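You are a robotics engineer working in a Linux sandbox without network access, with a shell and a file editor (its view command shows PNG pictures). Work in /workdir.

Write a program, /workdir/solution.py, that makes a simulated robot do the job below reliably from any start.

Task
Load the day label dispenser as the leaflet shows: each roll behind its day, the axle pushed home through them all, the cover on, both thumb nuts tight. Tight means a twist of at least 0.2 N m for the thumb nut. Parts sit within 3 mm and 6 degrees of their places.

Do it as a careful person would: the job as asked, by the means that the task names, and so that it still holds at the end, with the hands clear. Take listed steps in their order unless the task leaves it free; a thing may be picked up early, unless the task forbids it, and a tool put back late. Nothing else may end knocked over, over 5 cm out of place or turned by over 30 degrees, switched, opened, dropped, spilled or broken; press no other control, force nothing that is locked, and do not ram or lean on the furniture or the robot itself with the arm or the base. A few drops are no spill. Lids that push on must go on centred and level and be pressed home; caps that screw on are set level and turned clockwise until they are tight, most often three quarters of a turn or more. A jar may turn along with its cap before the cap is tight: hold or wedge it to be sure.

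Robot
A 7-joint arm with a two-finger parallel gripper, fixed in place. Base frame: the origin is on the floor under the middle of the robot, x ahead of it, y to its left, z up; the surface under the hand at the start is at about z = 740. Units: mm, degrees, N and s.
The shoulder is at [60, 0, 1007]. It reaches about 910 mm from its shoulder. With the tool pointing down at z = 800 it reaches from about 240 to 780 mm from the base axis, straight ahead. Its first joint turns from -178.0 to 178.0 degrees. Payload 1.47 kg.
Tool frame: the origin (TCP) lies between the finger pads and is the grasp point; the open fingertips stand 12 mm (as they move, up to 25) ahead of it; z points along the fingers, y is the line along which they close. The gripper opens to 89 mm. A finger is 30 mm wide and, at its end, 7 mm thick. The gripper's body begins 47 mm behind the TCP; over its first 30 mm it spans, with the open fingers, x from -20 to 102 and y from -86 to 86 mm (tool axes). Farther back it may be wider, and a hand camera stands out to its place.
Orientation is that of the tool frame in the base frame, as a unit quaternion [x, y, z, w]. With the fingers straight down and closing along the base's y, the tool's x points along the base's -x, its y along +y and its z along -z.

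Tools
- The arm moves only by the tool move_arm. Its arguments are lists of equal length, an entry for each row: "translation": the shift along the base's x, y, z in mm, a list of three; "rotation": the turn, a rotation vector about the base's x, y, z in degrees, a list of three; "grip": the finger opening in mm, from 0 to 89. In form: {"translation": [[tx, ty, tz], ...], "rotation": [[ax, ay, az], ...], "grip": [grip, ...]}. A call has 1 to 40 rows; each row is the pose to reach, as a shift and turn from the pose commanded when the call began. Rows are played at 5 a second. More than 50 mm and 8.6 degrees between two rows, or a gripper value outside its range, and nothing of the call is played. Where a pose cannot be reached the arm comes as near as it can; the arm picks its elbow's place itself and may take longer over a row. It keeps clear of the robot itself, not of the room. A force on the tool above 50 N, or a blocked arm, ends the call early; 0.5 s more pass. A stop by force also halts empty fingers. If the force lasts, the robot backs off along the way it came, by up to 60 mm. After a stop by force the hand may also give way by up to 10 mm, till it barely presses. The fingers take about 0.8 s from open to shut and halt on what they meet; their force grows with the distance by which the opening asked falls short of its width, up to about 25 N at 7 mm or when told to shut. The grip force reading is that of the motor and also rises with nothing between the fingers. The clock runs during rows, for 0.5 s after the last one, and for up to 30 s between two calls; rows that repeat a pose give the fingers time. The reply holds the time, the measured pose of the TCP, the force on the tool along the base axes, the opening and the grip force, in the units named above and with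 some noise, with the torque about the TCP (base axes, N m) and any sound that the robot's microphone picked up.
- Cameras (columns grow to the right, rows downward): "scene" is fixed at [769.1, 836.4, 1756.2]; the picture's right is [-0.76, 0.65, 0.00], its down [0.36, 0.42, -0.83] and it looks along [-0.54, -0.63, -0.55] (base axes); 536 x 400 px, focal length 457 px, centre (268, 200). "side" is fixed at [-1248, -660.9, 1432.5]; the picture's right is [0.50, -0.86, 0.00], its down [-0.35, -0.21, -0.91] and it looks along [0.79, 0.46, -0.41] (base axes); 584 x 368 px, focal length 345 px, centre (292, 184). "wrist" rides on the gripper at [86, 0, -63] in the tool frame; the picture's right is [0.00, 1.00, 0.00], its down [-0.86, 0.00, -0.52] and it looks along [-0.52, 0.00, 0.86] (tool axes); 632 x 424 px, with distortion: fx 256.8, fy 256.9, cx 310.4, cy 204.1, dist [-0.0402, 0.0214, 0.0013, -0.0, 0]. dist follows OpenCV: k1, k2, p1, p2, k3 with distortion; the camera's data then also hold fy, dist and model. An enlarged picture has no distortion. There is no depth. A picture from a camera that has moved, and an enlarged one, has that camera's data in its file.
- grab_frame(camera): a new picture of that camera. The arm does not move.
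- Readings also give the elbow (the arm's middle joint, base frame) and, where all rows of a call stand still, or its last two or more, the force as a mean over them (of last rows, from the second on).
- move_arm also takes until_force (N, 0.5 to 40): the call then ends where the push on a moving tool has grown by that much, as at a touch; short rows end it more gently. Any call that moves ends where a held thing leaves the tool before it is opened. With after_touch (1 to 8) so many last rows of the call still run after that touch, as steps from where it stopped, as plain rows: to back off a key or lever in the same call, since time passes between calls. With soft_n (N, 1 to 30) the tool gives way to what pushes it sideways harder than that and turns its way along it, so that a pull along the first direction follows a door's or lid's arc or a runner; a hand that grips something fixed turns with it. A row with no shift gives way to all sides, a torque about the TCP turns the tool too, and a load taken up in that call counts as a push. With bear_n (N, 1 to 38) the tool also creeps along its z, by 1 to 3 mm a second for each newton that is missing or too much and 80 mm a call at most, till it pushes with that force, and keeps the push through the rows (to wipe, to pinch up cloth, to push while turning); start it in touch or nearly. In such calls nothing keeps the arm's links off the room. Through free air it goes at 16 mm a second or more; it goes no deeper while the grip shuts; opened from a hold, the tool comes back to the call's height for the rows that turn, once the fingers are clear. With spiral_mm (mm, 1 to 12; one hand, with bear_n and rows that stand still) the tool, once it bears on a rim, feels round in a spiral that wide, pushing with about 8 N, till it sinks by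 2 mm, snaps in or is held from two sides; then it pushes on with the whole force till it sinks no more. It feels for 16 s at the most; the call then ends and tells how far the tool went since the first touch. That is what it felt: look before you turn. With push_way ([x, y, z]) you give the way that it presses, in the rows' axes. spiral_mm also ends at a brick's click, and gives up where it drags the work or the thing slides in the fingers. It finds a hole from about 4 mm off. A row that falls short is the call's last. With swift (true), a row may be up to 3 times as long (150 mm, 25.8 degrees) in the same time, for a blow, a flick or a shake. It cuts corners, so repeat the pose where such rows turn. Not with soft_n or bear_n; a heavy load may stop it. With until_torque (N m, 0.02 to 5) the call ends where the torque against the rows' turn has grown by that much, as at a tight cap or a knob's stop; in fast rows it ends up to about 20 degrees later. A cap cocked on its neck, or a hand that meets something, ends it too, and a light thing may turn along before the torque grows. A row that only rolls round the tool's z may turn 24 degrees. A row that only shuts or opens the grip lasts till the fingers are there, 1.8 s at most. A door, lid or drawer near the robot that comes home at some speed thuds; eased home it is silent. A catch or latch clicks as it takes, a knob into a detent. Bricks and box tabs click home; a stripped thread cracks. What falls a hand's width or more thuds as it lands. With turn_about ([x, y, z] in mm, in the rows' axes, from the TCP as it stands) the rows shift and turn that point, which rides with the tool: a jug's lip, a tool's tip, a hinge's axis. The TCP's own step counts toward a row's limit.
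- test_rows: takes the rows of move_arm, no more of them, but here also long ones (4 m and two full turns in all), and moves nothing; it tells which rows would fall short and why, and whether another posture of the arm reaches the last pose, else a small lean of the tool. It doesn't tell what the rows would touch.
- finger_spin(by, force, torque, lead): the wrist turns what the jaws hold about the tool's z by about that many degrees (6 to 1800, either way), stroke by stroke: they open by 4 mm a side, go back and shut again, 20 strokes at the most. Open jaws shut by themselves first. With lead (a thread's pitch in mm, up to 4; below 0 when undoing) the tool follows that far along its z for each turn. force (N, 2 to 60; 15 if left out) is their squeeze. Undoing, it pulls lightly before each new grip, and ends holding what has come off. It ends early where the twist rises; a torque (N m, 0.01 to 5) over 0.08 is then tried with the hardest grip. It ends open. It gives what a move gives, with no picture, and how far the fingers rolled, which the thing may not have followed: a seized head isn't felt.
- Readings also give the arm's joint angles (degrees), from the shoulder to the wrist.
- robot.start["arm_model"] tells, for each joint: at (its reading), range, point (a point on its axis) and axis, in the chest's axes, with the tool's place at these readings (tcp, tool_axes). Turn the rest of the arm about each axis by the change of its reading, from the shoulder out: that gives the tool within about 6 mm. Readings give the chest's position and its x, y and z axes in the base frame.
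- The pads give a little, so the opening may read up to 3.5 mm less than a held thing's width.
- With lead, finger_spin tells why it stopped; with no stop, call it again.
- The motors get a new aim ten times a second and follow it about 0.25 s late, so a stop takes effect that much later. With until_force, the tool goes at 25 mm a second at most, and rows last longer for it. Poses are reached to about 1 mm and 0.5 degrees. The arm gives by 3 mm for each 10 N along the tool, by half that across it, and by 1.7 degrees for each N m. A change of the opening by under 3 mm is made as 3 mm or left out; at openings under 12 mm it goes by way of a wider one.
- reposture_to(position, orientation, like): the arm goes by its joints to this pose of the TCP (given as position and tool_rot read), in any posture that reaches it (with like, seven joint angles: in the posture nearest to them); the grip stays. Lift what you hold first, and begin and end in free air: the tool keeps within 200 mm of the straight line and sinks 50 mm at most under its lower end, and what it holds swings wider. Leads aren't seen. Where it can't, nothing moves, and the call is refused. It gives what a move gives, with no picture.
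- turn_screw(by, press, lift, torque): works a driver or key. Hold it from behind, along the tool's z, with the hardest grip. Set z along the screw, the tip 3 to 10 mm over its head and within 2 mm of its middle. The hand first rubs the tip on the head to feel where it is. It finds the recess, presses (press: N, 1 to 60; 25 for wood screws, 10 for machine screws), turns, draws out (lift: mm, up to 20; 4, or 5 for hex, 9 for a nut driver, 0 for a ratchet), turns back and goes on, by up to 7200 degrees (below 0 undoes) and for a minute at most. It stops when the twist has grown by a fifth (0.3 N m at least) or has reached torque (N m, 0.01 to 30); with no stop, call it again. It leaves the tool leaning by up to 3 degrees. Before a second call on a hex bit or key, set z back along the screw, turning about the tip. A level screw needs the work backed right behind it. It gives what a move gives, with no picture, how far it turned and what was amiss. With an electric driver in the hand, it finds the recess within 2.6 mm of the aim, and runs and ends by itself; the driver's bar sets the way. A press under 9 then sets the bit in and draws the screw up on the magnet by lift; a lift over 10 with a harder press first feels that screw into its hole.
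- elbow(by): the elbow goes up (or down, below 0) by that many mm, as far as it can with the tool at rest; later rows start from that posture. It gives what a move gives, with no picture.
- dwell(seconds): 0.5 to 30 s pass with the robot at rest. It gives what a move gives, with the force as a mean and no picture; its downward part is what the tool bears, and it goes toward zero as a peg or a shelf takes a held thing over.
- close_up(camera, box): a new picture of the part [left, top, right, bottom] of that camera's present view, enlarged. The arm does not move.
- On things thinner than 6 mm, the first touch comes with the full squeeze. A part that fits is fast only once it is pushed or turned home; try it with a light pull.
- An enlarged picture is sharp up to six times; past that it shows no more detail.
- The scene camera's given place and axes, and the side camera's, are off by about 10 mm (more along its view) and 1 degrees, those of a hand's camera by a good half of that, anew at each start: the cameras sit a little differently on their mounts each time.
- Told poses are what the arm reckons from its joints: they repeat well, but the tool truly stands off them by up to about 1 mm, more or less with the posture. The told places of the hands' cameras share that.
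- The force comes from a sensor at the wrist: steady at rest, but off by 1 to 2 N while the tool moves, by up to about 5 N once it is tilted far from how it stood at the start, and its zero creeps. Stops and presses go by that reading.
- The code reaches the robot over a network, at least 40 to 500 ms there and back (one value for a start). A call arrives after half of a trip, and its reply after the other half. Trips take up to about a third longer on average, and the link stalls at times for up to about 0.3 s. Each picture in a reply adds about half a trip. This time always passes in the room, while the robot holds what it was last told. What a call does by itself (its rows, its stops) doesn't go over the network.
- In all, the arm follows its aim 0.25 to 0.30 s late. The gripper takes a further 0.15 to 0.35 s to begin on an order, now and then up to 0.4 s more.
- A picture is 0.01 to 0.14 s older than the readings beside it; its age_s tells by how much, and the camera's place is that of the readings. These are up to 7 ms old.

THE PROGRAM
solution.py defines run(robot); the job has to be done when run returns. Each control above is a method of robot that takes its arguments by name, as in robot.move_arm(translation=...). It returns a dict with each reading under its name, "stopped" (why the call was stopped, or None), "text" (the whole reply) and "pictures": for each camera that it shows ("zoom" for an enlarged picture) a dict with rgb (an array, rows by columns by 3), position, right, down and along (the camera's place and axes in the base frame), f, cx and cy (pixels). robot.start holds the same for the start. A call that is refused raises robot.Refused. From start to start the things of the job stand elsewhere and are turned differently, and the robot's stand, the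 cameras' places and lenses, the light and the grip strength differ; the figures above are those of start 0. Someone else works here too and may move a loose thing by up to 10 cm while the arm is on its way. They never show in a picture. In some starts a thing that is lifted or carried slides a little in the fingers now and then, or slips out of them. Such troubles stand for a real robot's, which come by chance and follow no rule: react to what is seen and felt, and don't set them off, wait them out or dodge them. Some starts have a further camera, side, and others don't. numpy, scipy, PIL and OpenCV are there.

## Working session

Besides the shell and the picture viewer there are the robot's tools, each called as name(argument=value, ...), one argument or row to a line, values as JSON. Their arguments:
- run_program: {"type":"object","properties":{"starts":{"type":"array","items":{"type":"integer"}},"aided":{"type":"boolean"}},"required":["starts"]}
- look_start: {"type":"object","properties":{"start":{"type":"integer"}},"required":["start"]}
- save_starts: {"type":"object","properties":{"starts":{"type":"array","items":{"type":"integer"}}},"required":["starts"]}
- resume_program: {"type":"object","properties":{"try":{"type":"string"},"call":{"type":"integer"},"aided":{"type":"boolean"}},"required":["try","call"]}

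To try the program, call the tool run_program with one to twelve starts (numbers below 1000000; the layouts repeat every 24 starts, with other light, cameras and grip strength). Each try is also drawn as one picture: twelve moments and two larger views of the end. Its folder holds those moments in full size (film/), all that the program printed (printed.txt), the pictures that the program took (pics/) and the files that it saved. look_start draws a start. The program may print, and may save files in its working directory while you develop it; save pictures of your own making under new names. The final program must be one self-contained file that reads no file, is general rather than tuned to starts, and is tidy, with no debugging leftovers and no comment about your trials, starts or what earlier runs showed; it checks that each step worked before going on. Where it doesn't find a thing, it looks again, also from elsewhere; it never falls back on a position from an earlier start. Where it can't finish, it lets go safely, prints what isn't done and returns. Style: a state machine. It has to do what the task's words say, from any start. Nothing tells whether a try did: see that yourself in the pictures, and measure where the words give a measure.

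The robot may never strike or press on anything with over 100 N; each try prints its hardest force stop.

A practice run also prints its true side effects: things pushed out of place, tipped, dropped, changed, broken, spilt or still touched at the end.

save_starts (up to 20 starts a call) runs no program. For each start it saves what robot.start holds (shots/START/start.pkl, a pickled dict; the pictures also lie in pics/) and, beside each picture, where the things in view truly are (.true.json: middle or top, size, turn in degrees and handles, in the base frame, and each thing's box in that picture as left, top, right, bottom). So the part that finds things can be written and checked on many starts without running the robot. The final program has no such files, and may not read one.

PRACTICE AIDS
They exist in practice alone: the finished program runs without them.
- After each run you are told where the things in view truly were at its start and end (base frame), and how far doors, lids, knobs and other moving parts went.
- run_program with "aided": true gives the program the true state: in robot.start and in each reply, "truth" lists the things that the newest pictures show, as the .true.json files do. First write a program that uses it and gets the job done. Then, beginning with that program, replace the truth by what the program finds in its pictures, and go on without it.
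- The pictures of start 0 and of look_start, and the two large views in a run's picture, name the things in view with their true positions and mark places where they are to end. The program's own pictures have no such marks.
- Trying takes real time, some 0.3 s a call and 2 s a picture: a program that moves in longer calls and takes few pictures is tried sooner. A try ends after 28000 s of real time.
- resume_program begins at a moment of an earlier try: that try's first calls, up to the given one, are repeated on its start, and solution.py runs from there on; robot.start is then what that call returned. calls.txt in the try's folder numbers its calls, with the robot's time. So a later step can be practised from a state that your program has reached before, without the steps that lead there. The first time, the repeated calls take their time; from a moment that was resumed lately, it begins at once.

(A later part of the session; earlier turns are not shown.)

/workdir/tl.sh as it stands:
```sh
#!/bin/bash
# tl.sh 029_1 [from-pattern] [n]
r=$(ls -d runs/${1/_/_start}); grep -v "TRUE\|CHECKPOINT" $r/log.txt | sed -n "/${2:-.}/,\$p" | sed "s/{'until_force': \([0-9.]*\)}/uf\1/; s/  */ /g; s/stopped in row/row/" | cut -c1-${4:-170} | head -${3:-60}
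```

```bash
cd /workdir && wc -l src/*.py && cat src/e_job.py
```

```text
  295 src/a_base.py
  230 src/b_view.py
   62 src/c_room.py
  236 src/d_parts.py
  124 src/d_spot.py
  111 src/dev.py
  100 src/e_grips.py
  527 src/e_job.py
    6 src/h.py
   21 src/m.py
   21 src/x1.py
   59 src/x2.py
   40 src/x3.py
   19 src/x4.py
   45 src/x5.py
    8 src/x6.py
   34 src/x7.py
   18 src/x8.py
 1956 total


SEAT_AXLE = axis_frame([AXLE_HALF - KNOB_LENGTH - WALL_OUT, 0.0, BORE_Z], EX)
AXLE_AT_BORE = -WALL_OUT - AXLE_HALF       # the axle's middle when its tip is at the wall
AXLE_BORNE = -96.0                         # from here on the dispenser bears it without the hand
COVER_Z, NUT_Z, NUT_START_Z, THREAD_PITCH = 81.0, 92.0, 98.0, 1.0
WAIT = {'roll': 84.0, 'axle': 40.0, 'cover': 26.0, 'nut': 18.0}
LIFT = 60.0
TIGHT, SNUG = 0.27, 0.22                   # N m: the twist to aim for, and the least to accept

STATIONS = [(-280, 40), (-50, 170), (30, -70), (-300, 230), (170, 170), (-430, -30), (190, -60), (-80, 320)]
STANDS = {
    'roll': [axis_frame([u, v, 30.0], EX) for u in (-210, -250, -290, -330, -370) for v in (35, -51)],
    'axle': [axis_frame([u, v, 8.0], level(heading) - AXLE_DIP * EZ) for u in (-60, -140, 0) for v in (170, 220)
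             for heading in (0, 180, 30, 150, -30, -150, 60, 120, -60, -120)],
    'cover': [flat_frame([0.0, -101.0, 15.0], 0.0)] + [flat_frame([u, 180.0, 3.0], 0.0) for u in (-60, 0)],
    'nut': [axis_frame([u, v, NUT_HALF], EZ) for u in (-150, -90, -210) for v in (160, 220)],
}
LOOSE = {'roll': (8, 8, 1, 1, 1, 8), 'axle': (8, 8, 1, 0.01, 0.1, 3),        # how far a part may be from where it was seen
         'cover': (10, 10, 2, 1, 5, 3), 'nut': (8, 8, 1, 0.5, 0.5, 8)}
SURE = {'roll': 0.65, 'axle': 0.5, 'cover': 0.8, 'nut': 0.7}                 # the share of its outline that must be found
MOST_SETBACKS = 6


def ring(radius, count=6):
    return [radius * level(360.0 * k / count) for k in range(count)]


class Job:
    """The state machine: each state is a method that returns the next state's name."""

    def __init__(self, robot):
        self.robot = robot
        self.hand = Hand(robot)
        self.eye = Eye(robot, self.hand)
        self.frame = None
        self.axle = Part('axle', 'axle', SEAT_AXLE)
        self.cover = Part('cover', 'cover', flat_frame(COVER_Z * EZ, 0.0))
        self.parts = ([Part('roll', day, axis_frame([u, 0.0, BORE_Z], EX)) for day, u in zip(DAYS, BAY_U)]
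                      + [self.axle, self.cover]
                      + [Part('nut', end, axis_frame([u, 0.0, NUT_Z], EZ)) for end, u in (('MON', STUD_U), ('SUN', -STUD_U))])
        self.part = None        # the part that is being fitted
        self.held = None        # its pose in the tool frame while the hand holds it
        self.target = None      # the pose in which the hand is to leave it

    # Moving, in the dispenser's frame.

    @property
    def tool(self):
        return self.frame.holding(self.hand.frame)

    @property
    def aim(self):
        return self.frame.holding(Frame(self.hand.aim_p, self.hand.aim_R))

    def reaches(self, tool, margin=0.0):
        pose = self.frame.carry(tool)
        return in_reach(pose.origin, pose.axes, margin)

    def obstacles(self, but=None):
        """Distance functions for the fixtures and for all parts whose places are known."""
        foot = -150.0
        if self.cover.pose is not None:
            foot = min(foot, self.cover.pose.out(self.cover.points)[:, 1].min() - 18.0)
        return FIXTURES + [easel(foot)] + [part.distance for part in self.parts if part.pose is not None and part is not but]

    def to(self, tool, **options):
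        """Goes straight to a tool pose; tells whether it got there."""
        pose = self.frame.carry(tool)
        arrived = self.hand.line(pose.origin, pose.axes, **options)
        self.check_hold()
        return arrived

    def move(self, tool, **options):
        """Goes straight to a tool pose where nothing should be in the way."""
        if not self.to(tool, **options):
            raise Trouble('the hand was stopped: %s' % (self.hand.reply['stopped'] or 'out of reach'))

    def touch(self, tool, force, step):
        """Goes toward a tool pose until something firm is in the way; gives the distance left."""
        for _ in range(4):
            start = self.aim.origin
            if self.to(tool, step=step, until_force=force):
                return 0.0
            if np.linalg.norm(self.aim.origin - start) < 2.0:
                break
            step = min(step, 1.0)
        return float(np.linalg.norm(tool.origin - self.aim.origin))

    def go(self, tool, grip=None, lowest=140.0):
        """Travels to a tool pose, just high enough for the hand and what it holds to pass over everything."""
        pose = self.frame.carry(tool)
        points = hand_points(max(self.hand.grip, grip or 0.0))[::4]
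        if self.held is not None:
            points = np.vstack([points, self.held.out(self.part.skin)])
        obstacles = self.obstacles(self.part if self.held is not None else None)
        for height in lowest + np.arange(0.0, 150.0, 25.0):
            legs = self.hand.route(pose.origin, pose.axes, self.frame.origin[2] + height)
            swept = np.vstack([Frame(p, R).out(points) for p, R in legs[0][-1:] + legs[1]])
            if clearance(self.frame.into(swept), obstacles) > 16.0:
                break
        self.hand.travel(legs, grip)
        self.check_hold()

    def check_hold(self):
        if self.held is not None and self.hand.width < self.hand.grip + 2.5:
            raise Trouble('the %s has left the fingers' % self.part)

    def vantage(self, target, distance, sight=-EZ, heading=None, off_axis=12.0):
        """A safe tool pose that shows the target, as nearly along `sight` as can be."""
        outward = azimuth(self.frame.out(target)) - self.frame.heading
        sight = unit(np.asarray(sight, float))
        wanted, weight = (self.tool.heading, 0.08) if heading is None else (heading, 0.5)
        options = []
        for roll in range(-135, 136, 15):
            for lean in range(-10, 61, 10):
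                for side in (-20, -10, 0, 10, 20):
                    R = attitude(outward + roll, lean, side)
                    tool = Frame(viewpoint(target, distance, R, off_axis), R)
                    if self.reaches(tool, 3.0):
                        off = np.degrees(np.arccos(np.clip(unit(target - tool.out(LENS)) @ sight, -1, 1)))
                        options.append((off + weight * abs(wrap(outward + roll - wanted)) + 0.2 * abs(side), tool))
        for _, tool in sorted(options, key=lambda option: option[0]):
            if tool.origin[2] > 105.0 and clearance(tool.out(hand_points(OPEN)), self.obstacles()) > 25.0:
                return tool
        raise Trouble('no place from which to look')

    # Looking at parts.

    def view_of(self, part, pose, margin):
        """A picture enlarged to where the part should be; of the axle, to its knob's end."""
        if part.kind == 'axle' and self.held is None:
            return self.eye.look(pose.out(corners((-AXLE_HALF - margin, -50.0), (-20.0 - margin, 20.0 + margin), (0.0,))))
        return self.eye.look(part.around(pose, margin))

    def measure(self, part, guess, view, spread, axes=np.eye(3), pivot=None, sides=3):
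        """Fits the part to the view: (pose, share of its outline found)."""
        if pivot is None and part.kind == 'axle':
            pivot = guess.out(part.solids[0].middle)
        return fit_outline(part, guess, view, spread, self.obstacles(part), axes, pivot, sides)

    def confirm(self, part, guess):
        """Enlarges a likely place in an overview: the part's pose if it is there."""
        others = [other.distance for other in self.parts if other.pose is not None and other is not part]
        if clearance(guess.origin[None], FIXTURES[:4] + others) < 0.0:
            return None
        pose, share = self.measure(part, guess, self.view_of(part, guess, 15.0), LOOSE[part.kind])
        return pose if share > SURE[part.kind] + 0.05 and clearance(pose.out(part.skin), FIXTURES[:4]) > -6.0 else None

    def look_before_taking(self, part):
        """Measures the part from close above; where it can, it takes the height from what it lies on."""
        view = self.view_of(part, part.pose, 12.0)
        spread = np.array(LOOSE[part.kind], float)
        pose, share = self.measure(part, part.pose, view, spread + 8.0 * np.eye(6)[2])
        if share < SURE[part.kind]:
            raise Trouble('the %s is no longer where it was' % part)
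        drop = pose.origin[2] - part.resting_height(pose)
        if part.kind in ('roll', 'nut') and abs(drop) < 6.0:
            ray = pose.origin - view.camera.origin
            pose, _ = self.measure(part, pose.moved(-drop * ray / ray[2]), view, (2, 2, 0.1, 0.5, 0.5, 3))
        part.pose = pose

    def look_in_hand(self):
        """Measures how the part lies between the fingers now."""
        part, tool = self.part, self.tool
        pivot = tool.out(EZ * (tip_ahead(self.hand.width) - 6.0))
        view = self.view_of(part, tool.carry(self.held), 12.0)
        (pose, share), (slid, slid_share) = (self.measure(part, tool.carry(self.held), view, spread, tool.axes, pivot, 2)
                                             for spread in ((3, 1.5, 3, 0.3, 1, 0.3), (12, 1.5, 12, 0.3, 20, 0.3)))
        if max(share, slid_share) < SURE[part.kind]:
            raise Trouble('the %s is not seen in the fingers' % part)
        self.held = self.squared(tool.holding(slid if slid_share > share + 0.12 else pose))

    def tool_for(self, goal):
        """The tool pose that brings the held part to the goal with the least turn from the planned one."""
        rough = Frame(goal.origin, self.target.axes @ self.held.axes)
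        exact = Frame(goal.origin, turn(self.part.turn_onto(rough, goal)) @ rough.axes)
        return exact.carry(self.held.inverse())

    # States: getting one's bearings.

    def locate(self):
        """Finds the day strip, first from where the hand stands, then from above."""
        hand = self.hand
        everywhere = np.arange(0.0, 360.0, 5.0)

        def search():
            view = self.eye.look()
            return find_strip(view, np.append(view.camera.origin[:2], TABLE_NOMINAL), 600.0, everywhere, 4.0)

        score, guess = search()
        first = azimuth(guess.origin if score > 0.12 else hand.p)
        radius = np.linalg.norm((guess.origin - SHOULDER)[:2]) if score > 0.35 else 560.0
        for offset in (0, 35, -35, 70, -70, 105, -105):
            p = SHOULDER + np.clip(radius - 80.0, 420.0, 600.0) * level(first + offset)
            p[2] = TABLE_NOMINAL + 345.0
            hand.travel(hand.route(p, attitude(first + offset, 25.0), p[2]), OPEN)
            score, guess = search()
            if score > 0.45:
                view = self.eye.look(guess.out(corners((-170, 170), (-10, 100), (BASE_TOP,))))
                score, frame = find_strip(view, guess.origin, 170.0, guess.heading + np.arange(-6, 7), 1.5)
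                if score > 0.5:
                    self.frame = frame
                    return 'calibrate'
        raise Trouble('the dispenser was not found')

    def calibrate(self):
        """Views the day strip from all round, for the camera's mount and the dispenser's frame."""
        strip = np.array([0.0, LABEL_V, BASE_TOP])
        outward = wrap(azimuth(self.frame.origin) - self.frame.heading)
        views, guesses = [], []
        for roll, distance, sight, off_axis in ((0, 230, (0, -0.1, -1), 5), (60, 330, (0.5, 0, -1), 18),
                                                (130, 210, (0, -0.6, -1), 0), (90, 220, (-0.4, -0.1, -1), 12),
                                                (0, 320, (0, 0.2, -1), 22), (-60, 210, (0.3, -0.5, -1), 10),
                                                (-130, 300, (0, -0.3, -1), 5), (-90, 220, (0, 0.1, -1), 15)):
            self.go(self.vantage(strip, distance, sight, outward + roll, off_axis), lowest=220.0)
            view = self.eye.look(self.frame.out(corners((-120, 120), (25, 63), (BASE_TOP,))))
            score, guess = find_strip(view, self.frame.out(strip * [1, 1, 0]), 125.0,
                                      self.frame.heading + np.arange(-3, 3.1, 0.5), 1.0)
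            if score > 0.2 and np.linalg.norm(guess.origin - self.frame.origin) < 25.0:
                views.append(view)
                guesses.append(guess)
        if len(views) < 5:
            raise Trouble('the day strip was not seen from enough sides')
        mount, frame, error, count = calibrate(views, guesses)
        if error > 0.25 or count < 300:
            raise Trouble('the views of the day strip do not agree')
        self.eye.mount, self.eye.within, self.frame = mount, frame, frame
        return 'choose'

    def choose(self):
        """Picks the next part in the leaflet's order."""
        waiting = [part for part in self.parts if not part.done]
        if not waiting:
            return 'inspect'
        self.part = waiting[0]
        return 'survey' if self.part.pose is None else 'take'

    def survey(self):
        """Looks over the table, station by station, for all parts whose places are not known."""
        for number, (u, v) in enumerate(STATIONS):
            missing = [part for part in self.parts if part.pose is None]
            if not missing or (number >= 3 and self.part not in missing):
                break
            self.go(self.vantage(np.array([u, v, 0.0]), 400.0, off_axis=10.0), OPEN, lowest=200.0)
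            self.eye.tint = None
            view = self.eye.look()
            self.eye.tint = view.white
            for part in missing:
                for guess in spot(view, part)[:8]:
                    part.pose = self.confirm(part, guess)
                    if part.pose is not None:
                        break
        if self.part.pose is None:
            raise Trouble('the %s was not found' % self.part)
        return 'take'

    # States: handling.

    def plan(self, part):
        """How to take the part and where to: (tool at the part, tool at the goal, the next state)."""
        kind, obstacles = part.kind, self.obstacles(part)

        def place(pose, *ways):
            return Spot(self.frame, kind, pose, obstacles, list(ways), WIDTH[kind] + SLACK[kind])

        start, up = place(part.pose, LIFT * EZ), WAIT[kind] * EZ
        if kind == 'axle':
            back = (AXLE_AT_BORE - 12.0 - AXLE_BORNE) * EX
            seat = place(axis_frame([AXLE_BORNE, 0.0, BORE_Z], EX), up, back, back + up)
        else:
            seat = place(part.seat, up, up + 10.0 * EZ)
        way = plan_grip(grips(kind), start, seat)
        if way is not None:
            return way + ('fit_' + kind,)
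        for stand in STANDS[kind]:
            if clearance(stand.out(part.skin), obstacles[len(FIXTURES):]) > 15.0 and not part.lies_at(part.pose, stand, 15.0, 20.0):
                aside = place(stand, LIFT * EZ)
                way = plan_grip(grips(kind, anywhere=True), start, aside)
                if way is not None and plan_grip(grips(kind), aside, seat) is not None:
                    return way + ('set_aside',)
        raise Trouble('the %s cannot be reached where it lies' % part)

    def take(self):
        """Measures the part from close above, grips it and lifts it."""
        part, width = self.part, WIDTH[self.part.kind]
        for _ in range(3):
            tool, _, _ = self.plan(part)
            hover = tool.backed(75.0)
            self.go(hover if self.reaches(hover) else tool.moved(LIFT * EZ), min(width + 30.0, OPEN))
            self.look_before_taking(part)
            better, self.target, then = self.plan(part)
            if np.linalg.norm(turn_between(tool.axes, better.axes)) < 25.0 and np.linalg.norm(tool.origin - better.origin) < 25.0:
                break
        else:
            raise Trouble('the %s does not stay in place' % part)
        self.close_on(better, width, width + SLACK[part.kind])
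        self.move(self.aim.moved(LIFT * EZ), step=10.0, until_force=15.0)
        return then

    def close_on(self, tool, width, opening):
        """Comes down on the part along the fingers and closes them on it."""
        self.move(tool.backed(55.0), step=15.0, rest=2, grip=opening)
        if self.touch(tool, 5.0, 4.0) > 2.0:
            raise Trouble('the fingers met something beside the %s' % self.part)
        self.hand.set_grip(width - 8.0)
        if abs(self.hand.width - width + 0.5) > 3.0:
            raise Trouble('the fingers did not close on the %s' % self.part)
        self.held = self.squared(self.aim.holding(self.part.pose))

    def squared(self, held):
        """The part's pose in the tool frame once the flat pads have centred and aligned it."""
        along = held.axes[:, 0]
        axes = turn(np.degrees(np.cross(along, unit(along * [1, 0, 1])))) @ held.axes
        return Frame(held.origin * [1, 0, 1], axes)

    def let_go(self, rise=LIFT):
        """Opens the fingers just enough and draws them up."""
        self.part.pose, self.held = self.tool.carry(self.held), None
        self.hand.set_grip(self.hand.width + SLACK[self.part.kind])
        self.move(self.aim.moved(rise * EZ), step=10.0, until_force=10.0)

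    def lower_onto(self, goal, force, slack, shifts):
        """Brings the held part down on its goal, trying the shifts in turn until it sinks to within `slack`."""
        up = WAIT[self.part.kind] * EZ
        self.go(self.tool_for(goal).moved(up))
        for shift in shifts:
            self.look_in_hand()
            tool = self.tool_for(goal.moved(shift))
            if not (self.reaches(tool, -6.0) and self.reaches(tool.moved(up), -6.0)):
                raise Trouble('the %s has turned too far in the fingers' % self.part)
            self.move(tool.moved(up), step=5.0, rest=1)
            self.hand.trim()
            if self.touch(tool.moved((slack + 2.0) * EZ), force, 2.5) < 1.0:
                self.to(tool.moved(-3.0 * EZ), step=1.0, until_force=force)
                if self.tool.origin[2] - tool.origin[2] < slack:
                    return
            self.move(tool.moved(up), step=8.0, rest=1)
        raise Trouble('the %s did not go down into its place' % self.part)

    def check_seated(self, part, spread):
        """Looks whether the part sits in its place."""
        pose, share = self.measure(part, part.seat, self.view_of(part, part.seat, 12.0), spread)
        if share < 0.55:
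            raise Trouble('the %s is not seen in its place' % part)
        part.pose = pose
        if not part.lies_at(pose, part.seat):
            raise Trouble('the %s does not sit right' % part)
        part.done = True

    def set_aside(self):
        """Puts the part down where it can be taken again in a better grip."""
        goal = self.target.carry(self.held)
        goal = min(STANDS[self.part.kind], key=lambda stand: np.linalg.norm(stand.origin - goal.origin)
                   + np.linalg.norm(self.part.turn_onto(goal, stand)))
        self.lower_onto(goal, 3.0, 8.0, [np.zeros(3)])
        self.let_go()
        return 'take'

    def fit_roll(self):
        self.lower_onto(self.part.seat, 3.0, 3.0, [k * EX for k in (0.0, 1.5, -1.5)])
        self.let_go(70.0)
        self.check_seated(self.part, (5, 5, 1, 0.1, 2, 6))
        return 'choose'

    def fit_axle(self):
        """Feels for the bore with the axle's tip and slides the axle in until the fingers near the wall."""
        def at(u, v=0.0, z=0.0):
            return self.tool_for(axis_frame([u, v, BORE_Z + z], EX))

        before = AXLE_AT_BORE - 12.0
        self.go(at(before, z=WAIT['axle']))
        self.move(at(before), step=10.0, rest=1)
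        self.hand.trim()
        for v, z in [(0, 0), (0, 3), (0, -3), (0, 6), (0, -6), (3, 0), (-3, 0), (0, 9), (0, -9), (0, 12), (0, -12)]:
            self.move(at(before, v, z), step=3.0)
            if self.touch(at(AXLE_AT_BORE + 14.0, v, z), 3.0, 1.5) < 1.0:
                break
            self.move(at(before, v, z), step=4.0)
        else:
            raise Trouble('the axle did not find the bore')
        grip_at = self.held.inverse().origin * [1, 0, 0]
        self.held = self.held.carry(Frame(grip_at, turn(np.degrees(z / (AXLE_HALF - grip_at[0])) * (self.held.axes.T @ (self.aim.axes.T @ EY))))
                                    .carry(Frame(-grip_at, np.eye(3))))
        points, depth = hand_points(WIDTH['axle'] + SLACK['axle']), AXLE_BORNE
        while depth < -45.0 and clearance(at(depth + 1.0).out(points), self.obstacles(self.axle)) > 3.0:
            depth += 1.0
        self.move(at(AXLE_AT_BORE + 14.0), step=1.0, until_force=10.0)
        if self.touch(at(depth), 6.0, 5.0) > depth - AXLE_BORNE + 1.0:
            raise Trouble('the axle is blocked inside the dispenser')
        self.let_go()
        return 'push_axle'

    def push_axle(self):
        """Takes the axle by its knob, levels it and pushes it into the far bore."""
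        axle, opening = self.axle, 2 * KNOB_R + SLACK['axle']
        bore = np.array([-STUD_U, 0.0, BORE_Z - 0.7])
        dip = (bore[2] - BORE_Z + CORE_R - ROD_R) / (axle.pose.origin[0] + AXLE_HALF - bore[0])
        guess = axis_frame(bore + (axle.pose.origin[0] - bore[0]) * (EX - dip * EZ), EX - dip * EZ)

        def plan(pose):
            ends = [Spot(self.frame, 'axle', p, self.obstacles(axle), [LIFT * EZ], opening) for p in (pose, axle.seat)]
            way = plan_grip(knob_grips(), *ends)
            if way is None:
                raise Trouble('the knob of the axle cannot be reached')
            return way

        self.go(plan(guess)[0].backed(70.0), 60.0)
        axle.pose, share = self.measure(axle, guess, self.view_of(axle, guess, 12.0), (10, 2.5, 1, 0.01, 0.5, 2), pivot=bore)
        if share < 0.6:
            raise Trouble('the knob of the axle is not seen at the bore')
        tool, self.target = plan(axle.pose)
        self.close_on(tool, 2 * KNOB_R, opening)
        home, start = axle.seat.origin[0], axle.pose.origin[0]
        for rise in (0.0, 0.7, -0.7, 1.4, -1.4, 2.1, 2.8):
            along = unit(EX + np.radians(rise) * EZ)

            def at(u):
                return self.tool_for(axis_frame(bore - 0.3 * EZ + (u - bore[0]) * along, along))

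            self.move(at(min(start, home - 16.0)), step=1.0, rest=1, until_force=15.0)
            self.touch(at(home - 14.0), 6.0, 3.0)
            start = home
            if self.touch(at(home + 4.0), 6.0, 1.0) < 7.0:
                break
        else:
            raise Trouble('the axle did not enter the far bore')
        self.move(self.aim.moved(-1.5 * EX), step=1.0)
        self.let_go(70.0)
        self.check_seated(axle, (10, 2.5, 1, 0.01, 0.1, 0.1))
        return 'choose'

    def fit_cover(self):
        self.lower_onto(self.cover.seat, 2.5, 3.0, [np.zeros(3)] + ring(2.2))
        self.let_go(70.0)
        self.check_seated(self.cover, (6, 6, 2, 1, 2, 2))
        return 'choose'

    def fit_nut(self):
        self.lower_onto(self.part.seat.moved((NUT_START_Z - NUT_Z) * EZ), 3.0, 2.5, [np.zeros(3)] + ring(2.0))
        return 'tighten'

    def strokes(self, nut):
        """The lean and the first and last heading for turning a nut clockwise as far as the arm can at a time."""
        outward = azimuth(self.frame.out(nut.seat.origin)) - self.frame.heading
        points, obstacles = hand_points(WIDTH['nut'] + SLACK['nut'])[::2], self.obstacles(nut)
        for lean in range(0, 61, 5):
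            def fits(roll):
                tools = [nut_pinch(outward + roll, lean).moved(nut.seat.origin + z * EZ) for z in (0.0, 20.0)]
                return all(self.reaches(tool, 2.0) for tool in tools) and clearance(tools[0].out(points), obstacles) > 1.0

            if fits(0):
                first, last = (next((roll - step for roll in range(step, 25 * step, step) if not fits(roll)), 24 * step)
                               for step in (5, -5))
                if first - last >= 70:
                    return lean, outward + first, outward + last
        raise Trouble('the %s cannot be turned from here' % nut)

    def tighten(self):
        """Runs the nut down its stud, stroke by stroke, until it holds the twist."""
        nut, hand, width = self.part, self.hand, WIDTH['nut']
        lean, first, last = self.strokes(nut)
        if self.held is not None:
            self.let_go(20.0)
        turned = 0.0

        def at(heading):
            z = max(NUT_START_Z - THREAD_PITCH * turned / 360.0, NUT_Z) - NUT_Z
            return nut_pinch(heading, lean).moved(nut.seat.origin + z * EZ)

        def sweep(start, end, pace, **options):
            poses = [self.frame.carry(at(heading)) for heading in np.linspace(start, end, int(np.ceil(abs(end - start) / pace)) + 1)[1:]]
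            return hand.play([(pose.origin, pose.axes) for pose in poses], **options)

        def twist():
            return (hand.moment + np.cross(hand.p - self.frame.out(nut.seat.origin), hand.force))[2]

        self.go(at(first).moved(20.0 * EZ), width + SLACK['nut'], lowest=0.0)
        if self.touch(at(first), 5.0, 3.0) > 2.0:
            raise Trouble('the fingers met something beside the %s' % nut)
        snug = False
        while turned < 3600.0:
            zero = twist()
            hand.set_grip(width - 8.0)
            if abs(hand.width - width + 0.5) > 3.0:
                raise Trouble('the %s is not on its stud' % nut)
            heading = first
            if snug:
                twists = [0.0]
                while heading > max(last, first - 60.0) and min(twists[-2:]) < TIGHT:
                    sweep(heading, heading - 2.0, 1.0)
                    hand.feel()
                    heading -= 2.0
                    twists.append(twist() - zero)
                print('twists', np.round(twists, 2))
                if sorted(twists)[-2] >= SNUG:
                    break
                snug = False
            elif sweep(first, last, 8.0, until_torque=0.12):
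                heading = last
            else:
                heading, snug = last + (self.tool.heading - last + 30.0) % 360.0 - 30.0, True
            turned += first - heading
            hand.set_grip(width + SLACK['nut'])
            sweep(heading, first, 8.0)
            hand.line(rest=2)
        else:
            raise Trouble('the %s does not come tight' % nut)
        hand.set_grip(width + SLACK['nut'])
        self.move(self.aim.moved(LIFT * EZ), step=10.0, until_force=10.0)
        self.check_seated(nut, (1, 1, 7, 0.1, 0.1, 0.1))
        return 'choose'

    def inspect(self):
        self.go(self.vantage(np.array([0.0, 0.0, 60.0]), 330.0), OPEN, lowest=200.0)
        self.eye.look(corners((-160, 160), (-60, 60), (0, 100)))
        return 'done'

    def recover(self):
        """After a setback: frees the hand, draws it up and forgets where the part was."""
        part, hand = self.part, self.hand
        if self.held is not None and hand.width > hand.grip + 2.5:
            self.held = None
        self.held = None
        hand.line(hand.aim_p + LIFT * EZ, step=10.0, until_force=10.0)
        part.pose = None
        return 'choose'
```

```bash
cd /workdir && grep twists runs/029_start1/log.txt | cut -c1-220 | head -50; ./tl.sh 029_1 "STATE take SUN" 25
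```

```text
twists [ 0.    0.01  0.07  0.06  0.04  0.05  0.02  0.04 -0.02  0.14 -0.33 -0.2  -0.59 -0.02 -0.24 -0.09 -0.12 -0.03 -0.07 -0.16 -0.05 -0.06 -0.09  0.56  0.02 -0.18
twists [ 0.   -0.05 -0.03 -0.07 -0.17 -0.18 -0.39 -1.16 -0.49  0.06 -0.2  -0.06  0.06 -0.03 -0.09 -0.12  0.18  0.03 -0.13 -0.02 -0.03 -0.14 -0.14 -0.22 -0.11  0.57
twists [ 0.    0.08 -0.04  0.45 -0.02 -0.11 -0.01 -0.07  0.18 -0.47  0.11 -0.04  0.49  0.16 -0.6   0.13  0.13 -0.41 -0.02  0.09 -0.11  0.13 -3.88 -1.2  -2.59 -1.94
STATE take SUN nut t=964
 [487 t=969.6] 22 p=[-239.5 133.4 102.9] F=[-0.2 -0.2 -0.5] M=[-0.01 -0.01 -0.02] w=56.7 gf=0.0 
 [488 t=970.7] 2 p=[-240.6 132.5 103.1] F=[-0.1 0.2 -0.4] M=[-0.04 -0.01 -0.02] w=56.7 gf=0.1 
 MEASURE w0489 SUN nut q 0.99 [-240. 131.7 8.3] moved [ 0.5 -1.2 0.3] [0. 0. 0.] h -114.7 z 90.0 err [ 0.9 -1.4 0.1] true yaw -162.1 tilt 0
 MEASURE w0489 SUN nut q 0.99 [-239.9 131.9 8. ] moved [ 0. -0. 0.] [0. 0. 0.] h -108.6 z 90.0 err [ 1. -1.2 -0.2] true yaw -162.1 tilt 0
 [490 t=972.6] 4 p=[-240.8 132.4 82.5] F=[ 0.1 0.1 -0.2] M=[-0.02 -0.02 -0.01] w=38.9 gf=0.0 
 [491 t=976.1] 14 uf5.0 p=[-240.1 132. 27.7] F=[ 0.1 0.3 -0.1] M=[-0.05 0.03 -0.01] w=38.9 gf=0.1 
 [492 t=978.2] 4 p=[-240.2 132. 27.8] F=[ 0.2 0.3 -0. ] M=[-0.06 0.04 -0.01] w=18.9 gf=0.1 
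TROUBLE take SUN nut the fingers did not close on the SUN nut
```

```bash
cd /workdir && cat src/a_base.py src/c_room.py src/e_grips.py
```

```text
"""Loads the day label dispenser: seven rolls, the axle, the cover and two thumb nuts.

The day strip on the dispenser gives the dispenser's frame and calibrates the
hand camera.  That frame has its origin on the table under the middle of the
axle, u along the axle toward MON, v toward the day strip and z up.  A state
machine then looks for each part, fits it, and checks it before going on.
Units: mm, degrees, N.
"""
import cv2
import numpy as np
from scipy.ndimage import gaussian_filter1d, grey_dilation
from scipy.optimize import least_squares
from scipy.spatial.transform import Rotation

# The arm and its hand.
SHOULDER = np.array([60.0, 0.0, 1007.0])
ARM_SPAN = 641.0            # shoulder to wrist centre, with the elbow still a little bent
WRIST_BACK, WRIST_SIDE = 247.0, 76.0
LENS = np.array([86.0, 0.0, -63.0])
LENS_ALONG = np.array([-0.517, 0.0, 0.856])
TABLE_NOMINAL = 740.0
OPEN = 89.0

# The dispenser, in its own frame.
DAYS = ('blue', 'yellow', 'red', 'brown', 'green', 'orange', 'black')
BAY_U = 93.0 - 31.0 * np.arange(7)
BASE_TOP = 20.0
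LABEL_V, LABEL_Z, LABEL_HALF = 43.8, 20.4, (13.5, 9.7)
WALL_IN, WALL_OUT, WALL_HALF, WALL_TOP = 110.0, 123.5, 30.0, 77.5
BORE_Z = 46.0
STUD_U, STUD_TOP = 117.0, 95.5
TRAY_TOP = 4.0

# The loose parts.
ROLL_R, ROLL_HALF, CORE_R = 26.0, 12.5, 12.5
AXLE_HALF, ROD_R, KNOB_R, KNOB_LENGTH = 131.0, 5.0, 11.0, 20.0
AXLE_DIP = 0.023             # the slope of the axle as it lies on its knob and its tip
COVER_HALF = np.array([130.0, 28.0, 3.0])
NUT_R, NUT_HALF = 13.5, 8.0

EX, EY, EZ = np.eye(3)


def unit(v):
    return v / np.linalg.norm(v, axis=-1, keepdims=True)


def wrap(angle):
    return (angle + 180.0) % 360.0 - 180.0


def turn(vector):
    """The matrix of a rotation vector in degrees."""
    return Rotation.from_rotvec(vector, degrees=True).as_matrix()


def turn_between(start, end):
    """The rotation vector, in degrees, that takes one orientation to another."""
    return Rotation.from_matrix(end @ start.T).as_rotvec(degrees=True)


def level(heading):
    """The horizontal unit vector with this heading."""
    return np.array([np.cos(np.radians(heading)), np.sin(np.radians(heading)), 0.0])


def heading_of(v):
    return float(np.degrees(np.arctan2(v[1], v[0])))


def attitude(heading, lean=0.0, side=0.0):
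    """A tool orientation: fingers down with the camera toward `heading`, then the
    fingers swung toward that heading by `lean` and to the left of it by `side`."""
    x = level(heading)
    y = np.cross(-EZ, x)
    return turn(lean * y) @ turn(side * x) @ np.column_stack([x, y, -EZ])


def split(R):
    """An orientation as the heading of the upright tool and the tilt that follows."""
    axis = np.cross(-EZ, R[:, 2])
    size = np.linalg.norm(axis)
    tilt = axis / max(size, 1e-9) * np.degrees(np.arctan2(size, -R[2, 2]))
    return heading_of((turn(-tilt) @ R)[:, 0]), tilt


def azimuth(p):
    return heading_of(p - SHOULDER)


def from_shoulder(p, R):
    """The way from the shoulder to the TCP in tool axes; poses may be stacked."""
    return np.moveaxis(np.einsum('...i,...ij->...j', p - SHOULDER, R), -1, 0)


def stretch(p, R):
    """How far the wrist centre is from the shoulder at this tool pose."""
    x, y, z = from_shoulder(p, R)
    return np.hypot(z - WRIST_BACK, np.hypot(x, y) - WRIST_SIDE)


def wrist_roll(p, R):
    """Roughly the last joint's angle: zero with the camera facing away from the shoulder."""
    x, y, _ = from_shoulder(p, R)
    return np.degrees(np.arctan2(y, x))


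def in_reach(p, R, margin=0.0):
    x, y, _ = from_shoulder(p, R)
    span = stretch(p, R)
    return (span > 300.0) & (span < ARM_SPAN - margin) & (np.abs(wrist_roll(p, R)) < 155.0) & (np.hypot(x, y) > 170.0)


def lean_into_reach(p, R):
    """The orientation, tipped away from the shoulder as far as the reach demands."""
    axis = np.cross(level(azimuth(p)), EZ)
    for angle in np.arange(0.0, 70.0, 1.0):
        tipped = turn(angle * axis) @ R
        if stretch(p, tipped) <= ARM_SPAN:
            return tipped
    return R


def tip_ahead(opening):
    """How far the fingertips stand ahead of the TCP: they swing on 55 mm links."""
    return float(np.sqrt(55.0 ** 2 - (opening / 2.0 - 9.0) ** 2) - 29.9)


class Frame:
    """A rigid placement: `out` takes its coordinates to the parent's, `into` back."""

    def __init__(self, origin, axes):
        self.origin, self.axes = np.asarray(origin, float), np.asarray(axes, float)

    def out(self, points):
        return np.asarray(points, float) @ self.axes.T + self.origin

    def into(self, points):
        return (np.asarray(points, float) - self.origin) @ self.axes

    def carry(self, inner):
        return Frame(self.out(inner.origin), self.axes @ inner.axes)

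    def holding(self, other):
        return Frame(self.into(other.origin), self.axes.T @ other.axes)

    def inverse(self):
        return Frame(self.into(np.zeros(3)), self.axes.T)

    def moved(self, by):
        return Frame(self.origin + by, self.axes)

    def backed(self, distance):
        return self.moved(-distance * self.axes[:, 2])

    def spun(self, vector):
        """Turned about its own origin, by a rotation vector in its own axes."""
        return Frame(self.origin, self.axes @ turn(vector))

    @property
    def heading(self):
        return heading_of(self.axes[:, 0])


WORLD = Frame(np.zeros(3), np.eye(3))


def flat_frame(origin, heading):
    return Frame(origin, turn(heading * EZ))


def axis_frame(origin, axis):
    """The frame with this first axis whose second axis is level."""
    x = unit(np.asarray(axis, float))
    y = unit(np.cross(EZ, x)) if abs(x[2]) < 0.999 else unit(EY - x * x[1])
    return Frame(origin, np.column_stack([x, y, np.cross(x, y)]))


class Trouble(Exception):
    """A step did not work out; the state machine decides what follows."""


class Hand:
    """The arm and gripper, driven by absolute poses."""

    def __init__(self, robot):
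        self.robot = robot
        self.grip = OPEN
        self.note(robot.start)
        self.aim_p, self.aim_R = self.p, self.R

    def note(self, reply):
        self.reply = reply
        self.p = np.array(reply['position'], float)
        self.R = Rotation.from_quat(reply['tool_rot']).as_matrix()
        self.width = float(reply['grip_width'])
        self.force = np.array(reply.get('mean force', reply['force']), float)
        self.moment = np.array(reply['moment'], float)

    def resync(self, reply):
        """Takes over a reply after which the arm's aim is no longer the last row."""
        self.note(reply)
        self.aim_p, self.aim_R = self.p, self.R

    @property
    def frame(self):
        return Frame(self.p, self.R)

    def play(self, poses, grip=None, **options):
        """Runs through the poses; tells whether it got to the last without a stop."""
        if grip is not None:
            self.grip = float(np.clip(grip, 0.0, OPEN))
        for first in range(0, len(poses), 40):
            part = poses[first:first + 40]
            reply = self.robot.move_arm(
                translation=[(p - self.aim_p).tolist() for p, _ in part],
                rotation=[turn_between(self.aim_R, R).tolist() for _, R in part],
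                grip=[self.grip] * len(part), **options)
            if reply['stopped'] or 'out of reach' in reply['text']:
                start_p, start_R = self.aim_p, self.aim_R
                way, spin = part[-1][0] - start_p, turn_between(start_R, part[-1][1])
                self.resync(reply)
                if "row's line" in (reply['stopped'] or '') and way @ way > 0.01:
                    share = (self.p - start_p) @ way / (way @ way)
                    self.aim_p, self.aim_R = start_p + share * way, turn(share * spin) @ start_R
                return False
            self.note(reply)
            self.aim_p, self.aim_R = part[-1]
        return True

    def line(self, p=None, R=None, step=30.0, rest=0, **options):
        """Goes straight to a pose, by `step` mm a row, and stays for `rest` rows."""
        p = self.aim_p if p is None else np.asarray(p, float)
        R = self.aim_R if R is None else R
        shift, spin = p - self.aim_p, turn_between(self.aim_R, R)
        n = int(np.ceil(max(np.linalg.norm(shift) / step, np.linalg.norm(spin) / min(7.0, step), 1)))
        parts = [(i + 1) / n for i in range(n)] + [1.0] * rest
        return self.play([(self.aim_p + k * shift, turn(k * spin) @ self.aim_R) for k in parts], **options)

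    def shift(self, by, **options):
        return self.line(self.aim_p + by, **options)

    def swing(self, start, end, step):
        """Poses from one to another around the shoulder, never rolling the wrist over its end."""
        (p0, R0), (p1, R1) = start, end
        (h0, tilt0), (h1, tilt1) = split(R0), split(R1)
        a0, da = azimuth(p0), wrap(azimuth(p1) - azimuth(p0))
        roll0, roll1 = wrap(h0 - a0), wrap(h1 - a0 - da)
        r0, r1 = (np.linalg.norm((p - SHOULDER)[:2]) for p in (p0, p1))
        length = np.linalg.norm([r1 - r0, np.radians(da) * max(r0, r1), p1[2] - p0[2]])
        angle = abs(roll1 - roll0 + da) + np.linalg.norm(tilt1 - tilt0)
        n = int(np.ceil(max(length / step, angle / 6.0, 1)))
        poses = []
        for k in np.arange(1, n) / n:
            p = SHOULDER + (r0 + k * (r1 - r0)) * level(a0 + k * da)
            p[2] = p0[2] + k * (p1[2] - p0[2])
            R = turn(tilt0 + k * (tilt1 - tilt0)) @ attitude(a0 + k * da + roll0 + k * (roll1 - roll0))
            poses.append((p, lean_into_reach(p, R)))
        return poses + [(p1, R1)]

    def route(self, p, R, height, step=40.0):
        """The way to a pose, no lower than `height` while it goes across: its rise, crossing and descent."""
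        ends = [(self.aim_p, self.aim_R), (np.asarray(p, float), R)]
        above = [np.array([q[0], q[1], max(q[2], height)]) for q, _ in ends]
        stops = [ends[0]] + [(q, lean_into_reach(q, Q)) for q, (_, Q) in zip(above, ends)] + [ends[1]]
        legs = []
        for start, end in zip(stops, stops[1:]):
            poses = [start]
            for q, Q in self.swing(start, end, step):
                q0, Q0 = poses[-1]
                spin = turn_between(Q0, Q)
                n = int(np.ceil(max(np.linalg.norm(spin) / 8.0, np.linalg.norm(q - q0) / 48.0, 1)))
                poses += [(q0 + (q - q0) * k / n, turn(spin * k / n) @ Q0) for k in range(1, n + 1)]
            legs.append(poses[1:])
        return legs

    def travel(self, legs, grip=None):
        if not self.play(sum(legs, []) + legs[-1][-1:] * 2, grip=grip):
            raise Trouble('the arm was stopped on its way: %s' % (self.reply['stopped'] or 'out of reach'))
        self.trim()

    def trim(self):
        """In free air: takes out what has crept in between the aim and the reading."""
        p, R = self.aim_p, self.aim_R
        if np.abs(self.p - p).max() > 1.2 or np.linalg.norm(turn_between(self.R, R)) > 0.45:
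            self.aim_p, self.aim_R = self.p, self.R
            self.line(p, R, rest=1)

        self.line(grip=opening, rest=3)

    def feel(self):
        """The steady force on the tool."""
        self.line(rest=2)
        return self.force


def outside(excess):
    """The signed distance to a box, from how far a point lies beyond it along each axis."""
    return np.linalg.norm(np.maximum(excess, 0.0), axis=-1) + np.minimum(excess.max(-1), 0.0)


def block(us, vs, zs):
    low, high = np.array([us, vs, zs], float).T
    return lambda points: outside(np.abs(points - (low + high) / 2) - (high - low) / 2)


def easel(foot):
    """The room behind the dispenser that is left to the leaflet, which leans back from v = foot."""
    def distance(points):
        u, v, z = np.moveaxis(points, -1, 0)
        return np.max([(v - foot) * 0.83 + z * 0.56, z - 275.0, -470.0 - u], axis=0)
    return distance


FIXTURES = [block((-122.5, 122.5), (-36, 56), (0, BASE_TOP)),
            block((-WALL_IN, WALL_IN), (-22.5, 22.5), (0, 36)),
            block((WALL_IN, WALL_OUT), (-WALL_HALF, WALL_HALF), (0, WALL_TOP)),
            block((-WALL_OUT, -WALL_IN), (-WALL_HALF, WALL_HALF), (0, WALL_TOP)),
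            block((STUD_U - 3, STUD_U + 3), (-3, 3), (0, STUD_TOP)),
            block((-STUD_U - 3, -STUD_U + 3), (-3, 3), (0, STUD_TOP)),
            block((-400, -179), (-86, 65), (0, TRAY_TOP)),                       # the rolls' tray
            *[block((-396, -183), (v - 2, v + 2), (0, 14)) for v in (-73, -30, 12, 56)],
            block((-75, 75), (-107, -91), (0, 5)),                              # the cover's rest
            *[block((u - 5, u + 5), (-136, -66), (0, 12)) for u in (-80, 80)],
            block((-75, 75), (93, 109), (0, 5)),                                # the axle's rest
            *[block((u - 6, u + 6), (89, 113), (0, 22)) for u in (-80, 80)],
            lambda points: points[..., 2] + 0.5]


def skin(xs, ys, zs, gap):
    """Points over the surface of a box."""
    spans = [np.linspace(a, b, int(np.ceil(abs(b - a) / gap)) + 1) for a, b in (xs, ys, zs)]
    grid = np.stack(np.meshgrid(*spans, indexing='ij'), -1)
    inner = np.zeros(grid.shape[:3], bool)
    inner[1:-1, 1:-1, 1:-1] = True
    return grid[~inner]


HAND_BODY = np.vstack([skin((-20, 20), (-50, 50), (-77, -47), 8), skin((-30, 30), (-52, 52), (-110, -77), 12),
                       skin((-52, 42), (-45, 45), (-150, -90), 14), skin((-45, 45), (-58, 45), (-290, -150), 22),
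                       skin((70, 104), (-16, 16), (-84, -48), 8), skin((35, 80), (-8, 8), (-120, -78), 12)])


def hand_points(opening):
    """Points over the gripper and wrist, in the tool frame."""
    tip, inner = tip_ahead(opening), opening / 2.0
    finger = [skin((-15, 15), (inner, inner + 7), (tip - 42, tip), 4)]
    for up, out in ((8, 12), (18, 14), (30, 18), (42, 23), (54, 28), (62, 37), (70, 45), (85, 42)):
        finger.append(skin((-8, 8), (inner + 7, inner + out), (tip - up, tip - up), 6))
    finger = np.vstack(finger)
    return np.vstack([finger, finger * [1, -1, 1], HAND_BODY])


def clearance(points, obstacles):
    """How far points of the dispenser frame stay from the obstacles."""
    return min(float(distance(points).min()) for distance in obstacles)


WIDTH = {'roll': 2 * ROLL_R, 'axle': 2 * ROD_R, 'cover': 2 * COVER_HALF[1], 'nut': 2 * NUT_R}
SLACK = {'roll': 12.0, 'axle': 14.0, 'cover': 8.0, 'nut': 12.0}
NUT_UPRIGHT = axis_frame(np.zeros(3), EZ).inverse()


def pinch(x, bottom, heading, lean, width):
    """The tool with its fingertips over x and their lowest corner at the height `bottom`."""
    tips = Frame([x, 0.0, bottom + 15.0 * abs(np.sin(np.radians(lean)))], attitude(heading, lean))
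    return tips.backed(tip_ahead(width))


def nut_pinch(heading, lean):
    """A grip on an upright nut; a leaning one has a corner of the pads at the nut's axis."""
    ahead = 12.0 * np.clip(lean / 35.0, -1.0, 1.0) * np.cos(np.radians(lean))
    return flat_frame(np.zeros(3), heading).carry(pinch(ahead, 3.0 - NUT_HALF, 0.0, lean, WIDTH['nut']))


def grips(kind, anywhere=False):
    """The ways to hold a part, as (cost, the tool in the part's frame)."""
    width = WIDTH[kind]
    if kind == 'roll':
        return [(0.5 * abs(x) + heading / 60.0, pinch(x, -11.0, heading, lean, width)) for heading in (0, 180)
                for lean in (0, 8, 16, 24, 32, 45, -8, -16, -24, -32, -45) for x in (0, 2, -2, 4, -4, 7, -7)]
    if kind == 'axle':
        places, middle = ((-70, -48, -24, 0, 24, 48), -24) if anywhere else ((-72, -80, -64, -88, -93, -50), -72)
        return [(0.2 * abs(x - middle) + heading / 30.0, pinch(x, -6.0, heading, lean, width)) for heading in (0, 180)
                for lean in (0, 8, 16, 24, 32, 40, 48, 56, -8, -16, -24) for x in places
                if x - 0.4 * abs(lean) > KNOB_LENGTH - AXLE_HALF + 17.5]
    if kind == 'cover':
        return [(0.15 * abs(x - 45 * side) + 0.1 * abs(x), pinch(x, bottom, 90 - 90 * side, lean, width))
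                for side in (1, -1) for lean in (0, 7, 14, 21, 28, 35, -7, -14) for x in range(-75, 76, 15)
                for bottom in (-7.0, -1.8)]
    return [(0.0, NUT_UPRIGHT.carry(nut_pinch(0.0, lean))) for lean in range(-45, 61, 5)]


def knob_grips():
    """The ways to hold the axle's knob that keep the fingers off the wall when it is home."""
    return [(0.0, pinch(KNOB_LENGTH - AXLE_HALF - 18.0, -12.0, heading, lean * (1 - heading / 90), 2 * KNOB_R))
            for heading in (0, 180) for lean in (0, 10, 20, 30)]


def alike(kind):
    """The turns that leave a part looking the same, as (costs, matrices)."""
    if kind == 'cover':
        return np.array([0.0, 60.0]), np.array([np.eye(3), turn(180.0 * EZ)])
    spins = turn(np.outer(np.arange(-180.0, 180.0, 5.0), EX))
    if kind == 'axle':
        return np.zeros(len(spins)), spins
    return np.repeat([0.0, 60.0], len(spins)), np.vstack([spins, turn(180.0 * EZ) @ spins])


class Spot:
    """A pose at which a part is taken or left, with the ways in and out and what stands around it."""

    def __init__(self, room, kind, pose, obstacles, ways, opening):
        self.room, self.pose, self.ways = room, pose, ways
        self.obstacles = [distance for distance in obstacles if distance(pose.origin[None])[0] < 420.0]
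        self.costs, turns = alike(kind)
        self.axes = pose.axes @ turns
        self.points = hand_points(opening)

    def tools(self, grip):
        """The tool poses within reach that give this grip here, the most upright first."""
        p, R = self.pose.origin + self.axes @ grip.origin, self.axes @ grip.axes
        tilt = np.degrees(np.arccos(np.clip(-R[:, 2, 2], -1.0, 1.0)))
        axes = self.room.axes @ R
        good = tilt < 62.0
        for way in [np.zeros(3)] + self.ways:
            good &= in_reach(self.room.out(p + way), axes, 1.0)
        cost = self.costs + tilt + 0.03 * np.abs(wrist_roll(self.room.out(p), axes))
        return [(cost[i], Frame(p[i], R[i])) for i in np.argsort(cost) if good[i]][:8]

    def best(self, tools, limit):
        """The best of these tool poses, with tight room counted against it: (cost, pose)."""
        best = (limit, None)
        for cost, tool in tools:
            if cost >= best[0]:
                break
            gap = clearance(np.vstack([tool.moved(k * self.ways[0]).out(self.points) for k in (0.0, 0.25, 0.5)]), self.obstacles)
            if gap > 0.3:
                best = min(best, (cost + 4.0 * max(0.0, 3.5 - gap) ** 2, tool), key=lambda option: option[0])
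        return best


def plan_grip(choices, take, leave):
    """The best grip that works at both spots: (tool where the part is taken, tool where it is left)."""
    options = [(cost, take.tools(grip), leave.tools(grip)) for cost, grip in choices]
    options = [(cost + first[0][0] + last[0][0], cost, first, last) for cost, first, last in options if first and last]
    best = (400.0, None)
    for least, cost, first, last in sorted(options, key=lambda option: option[0]):
        if least >= best[0]:
            break
        take_cost, take_tool = take.best(first, best[0] - cost - last[0][0])
        if take_tool is not None:
            leave_cost, leave_tool = leave.best(last, best[0] - cost - take_cost)
            if leave_tool is not None:
                best = (cost + take_cost + leave_cost, (take_tool, leave_tool))
    return best[1]
```

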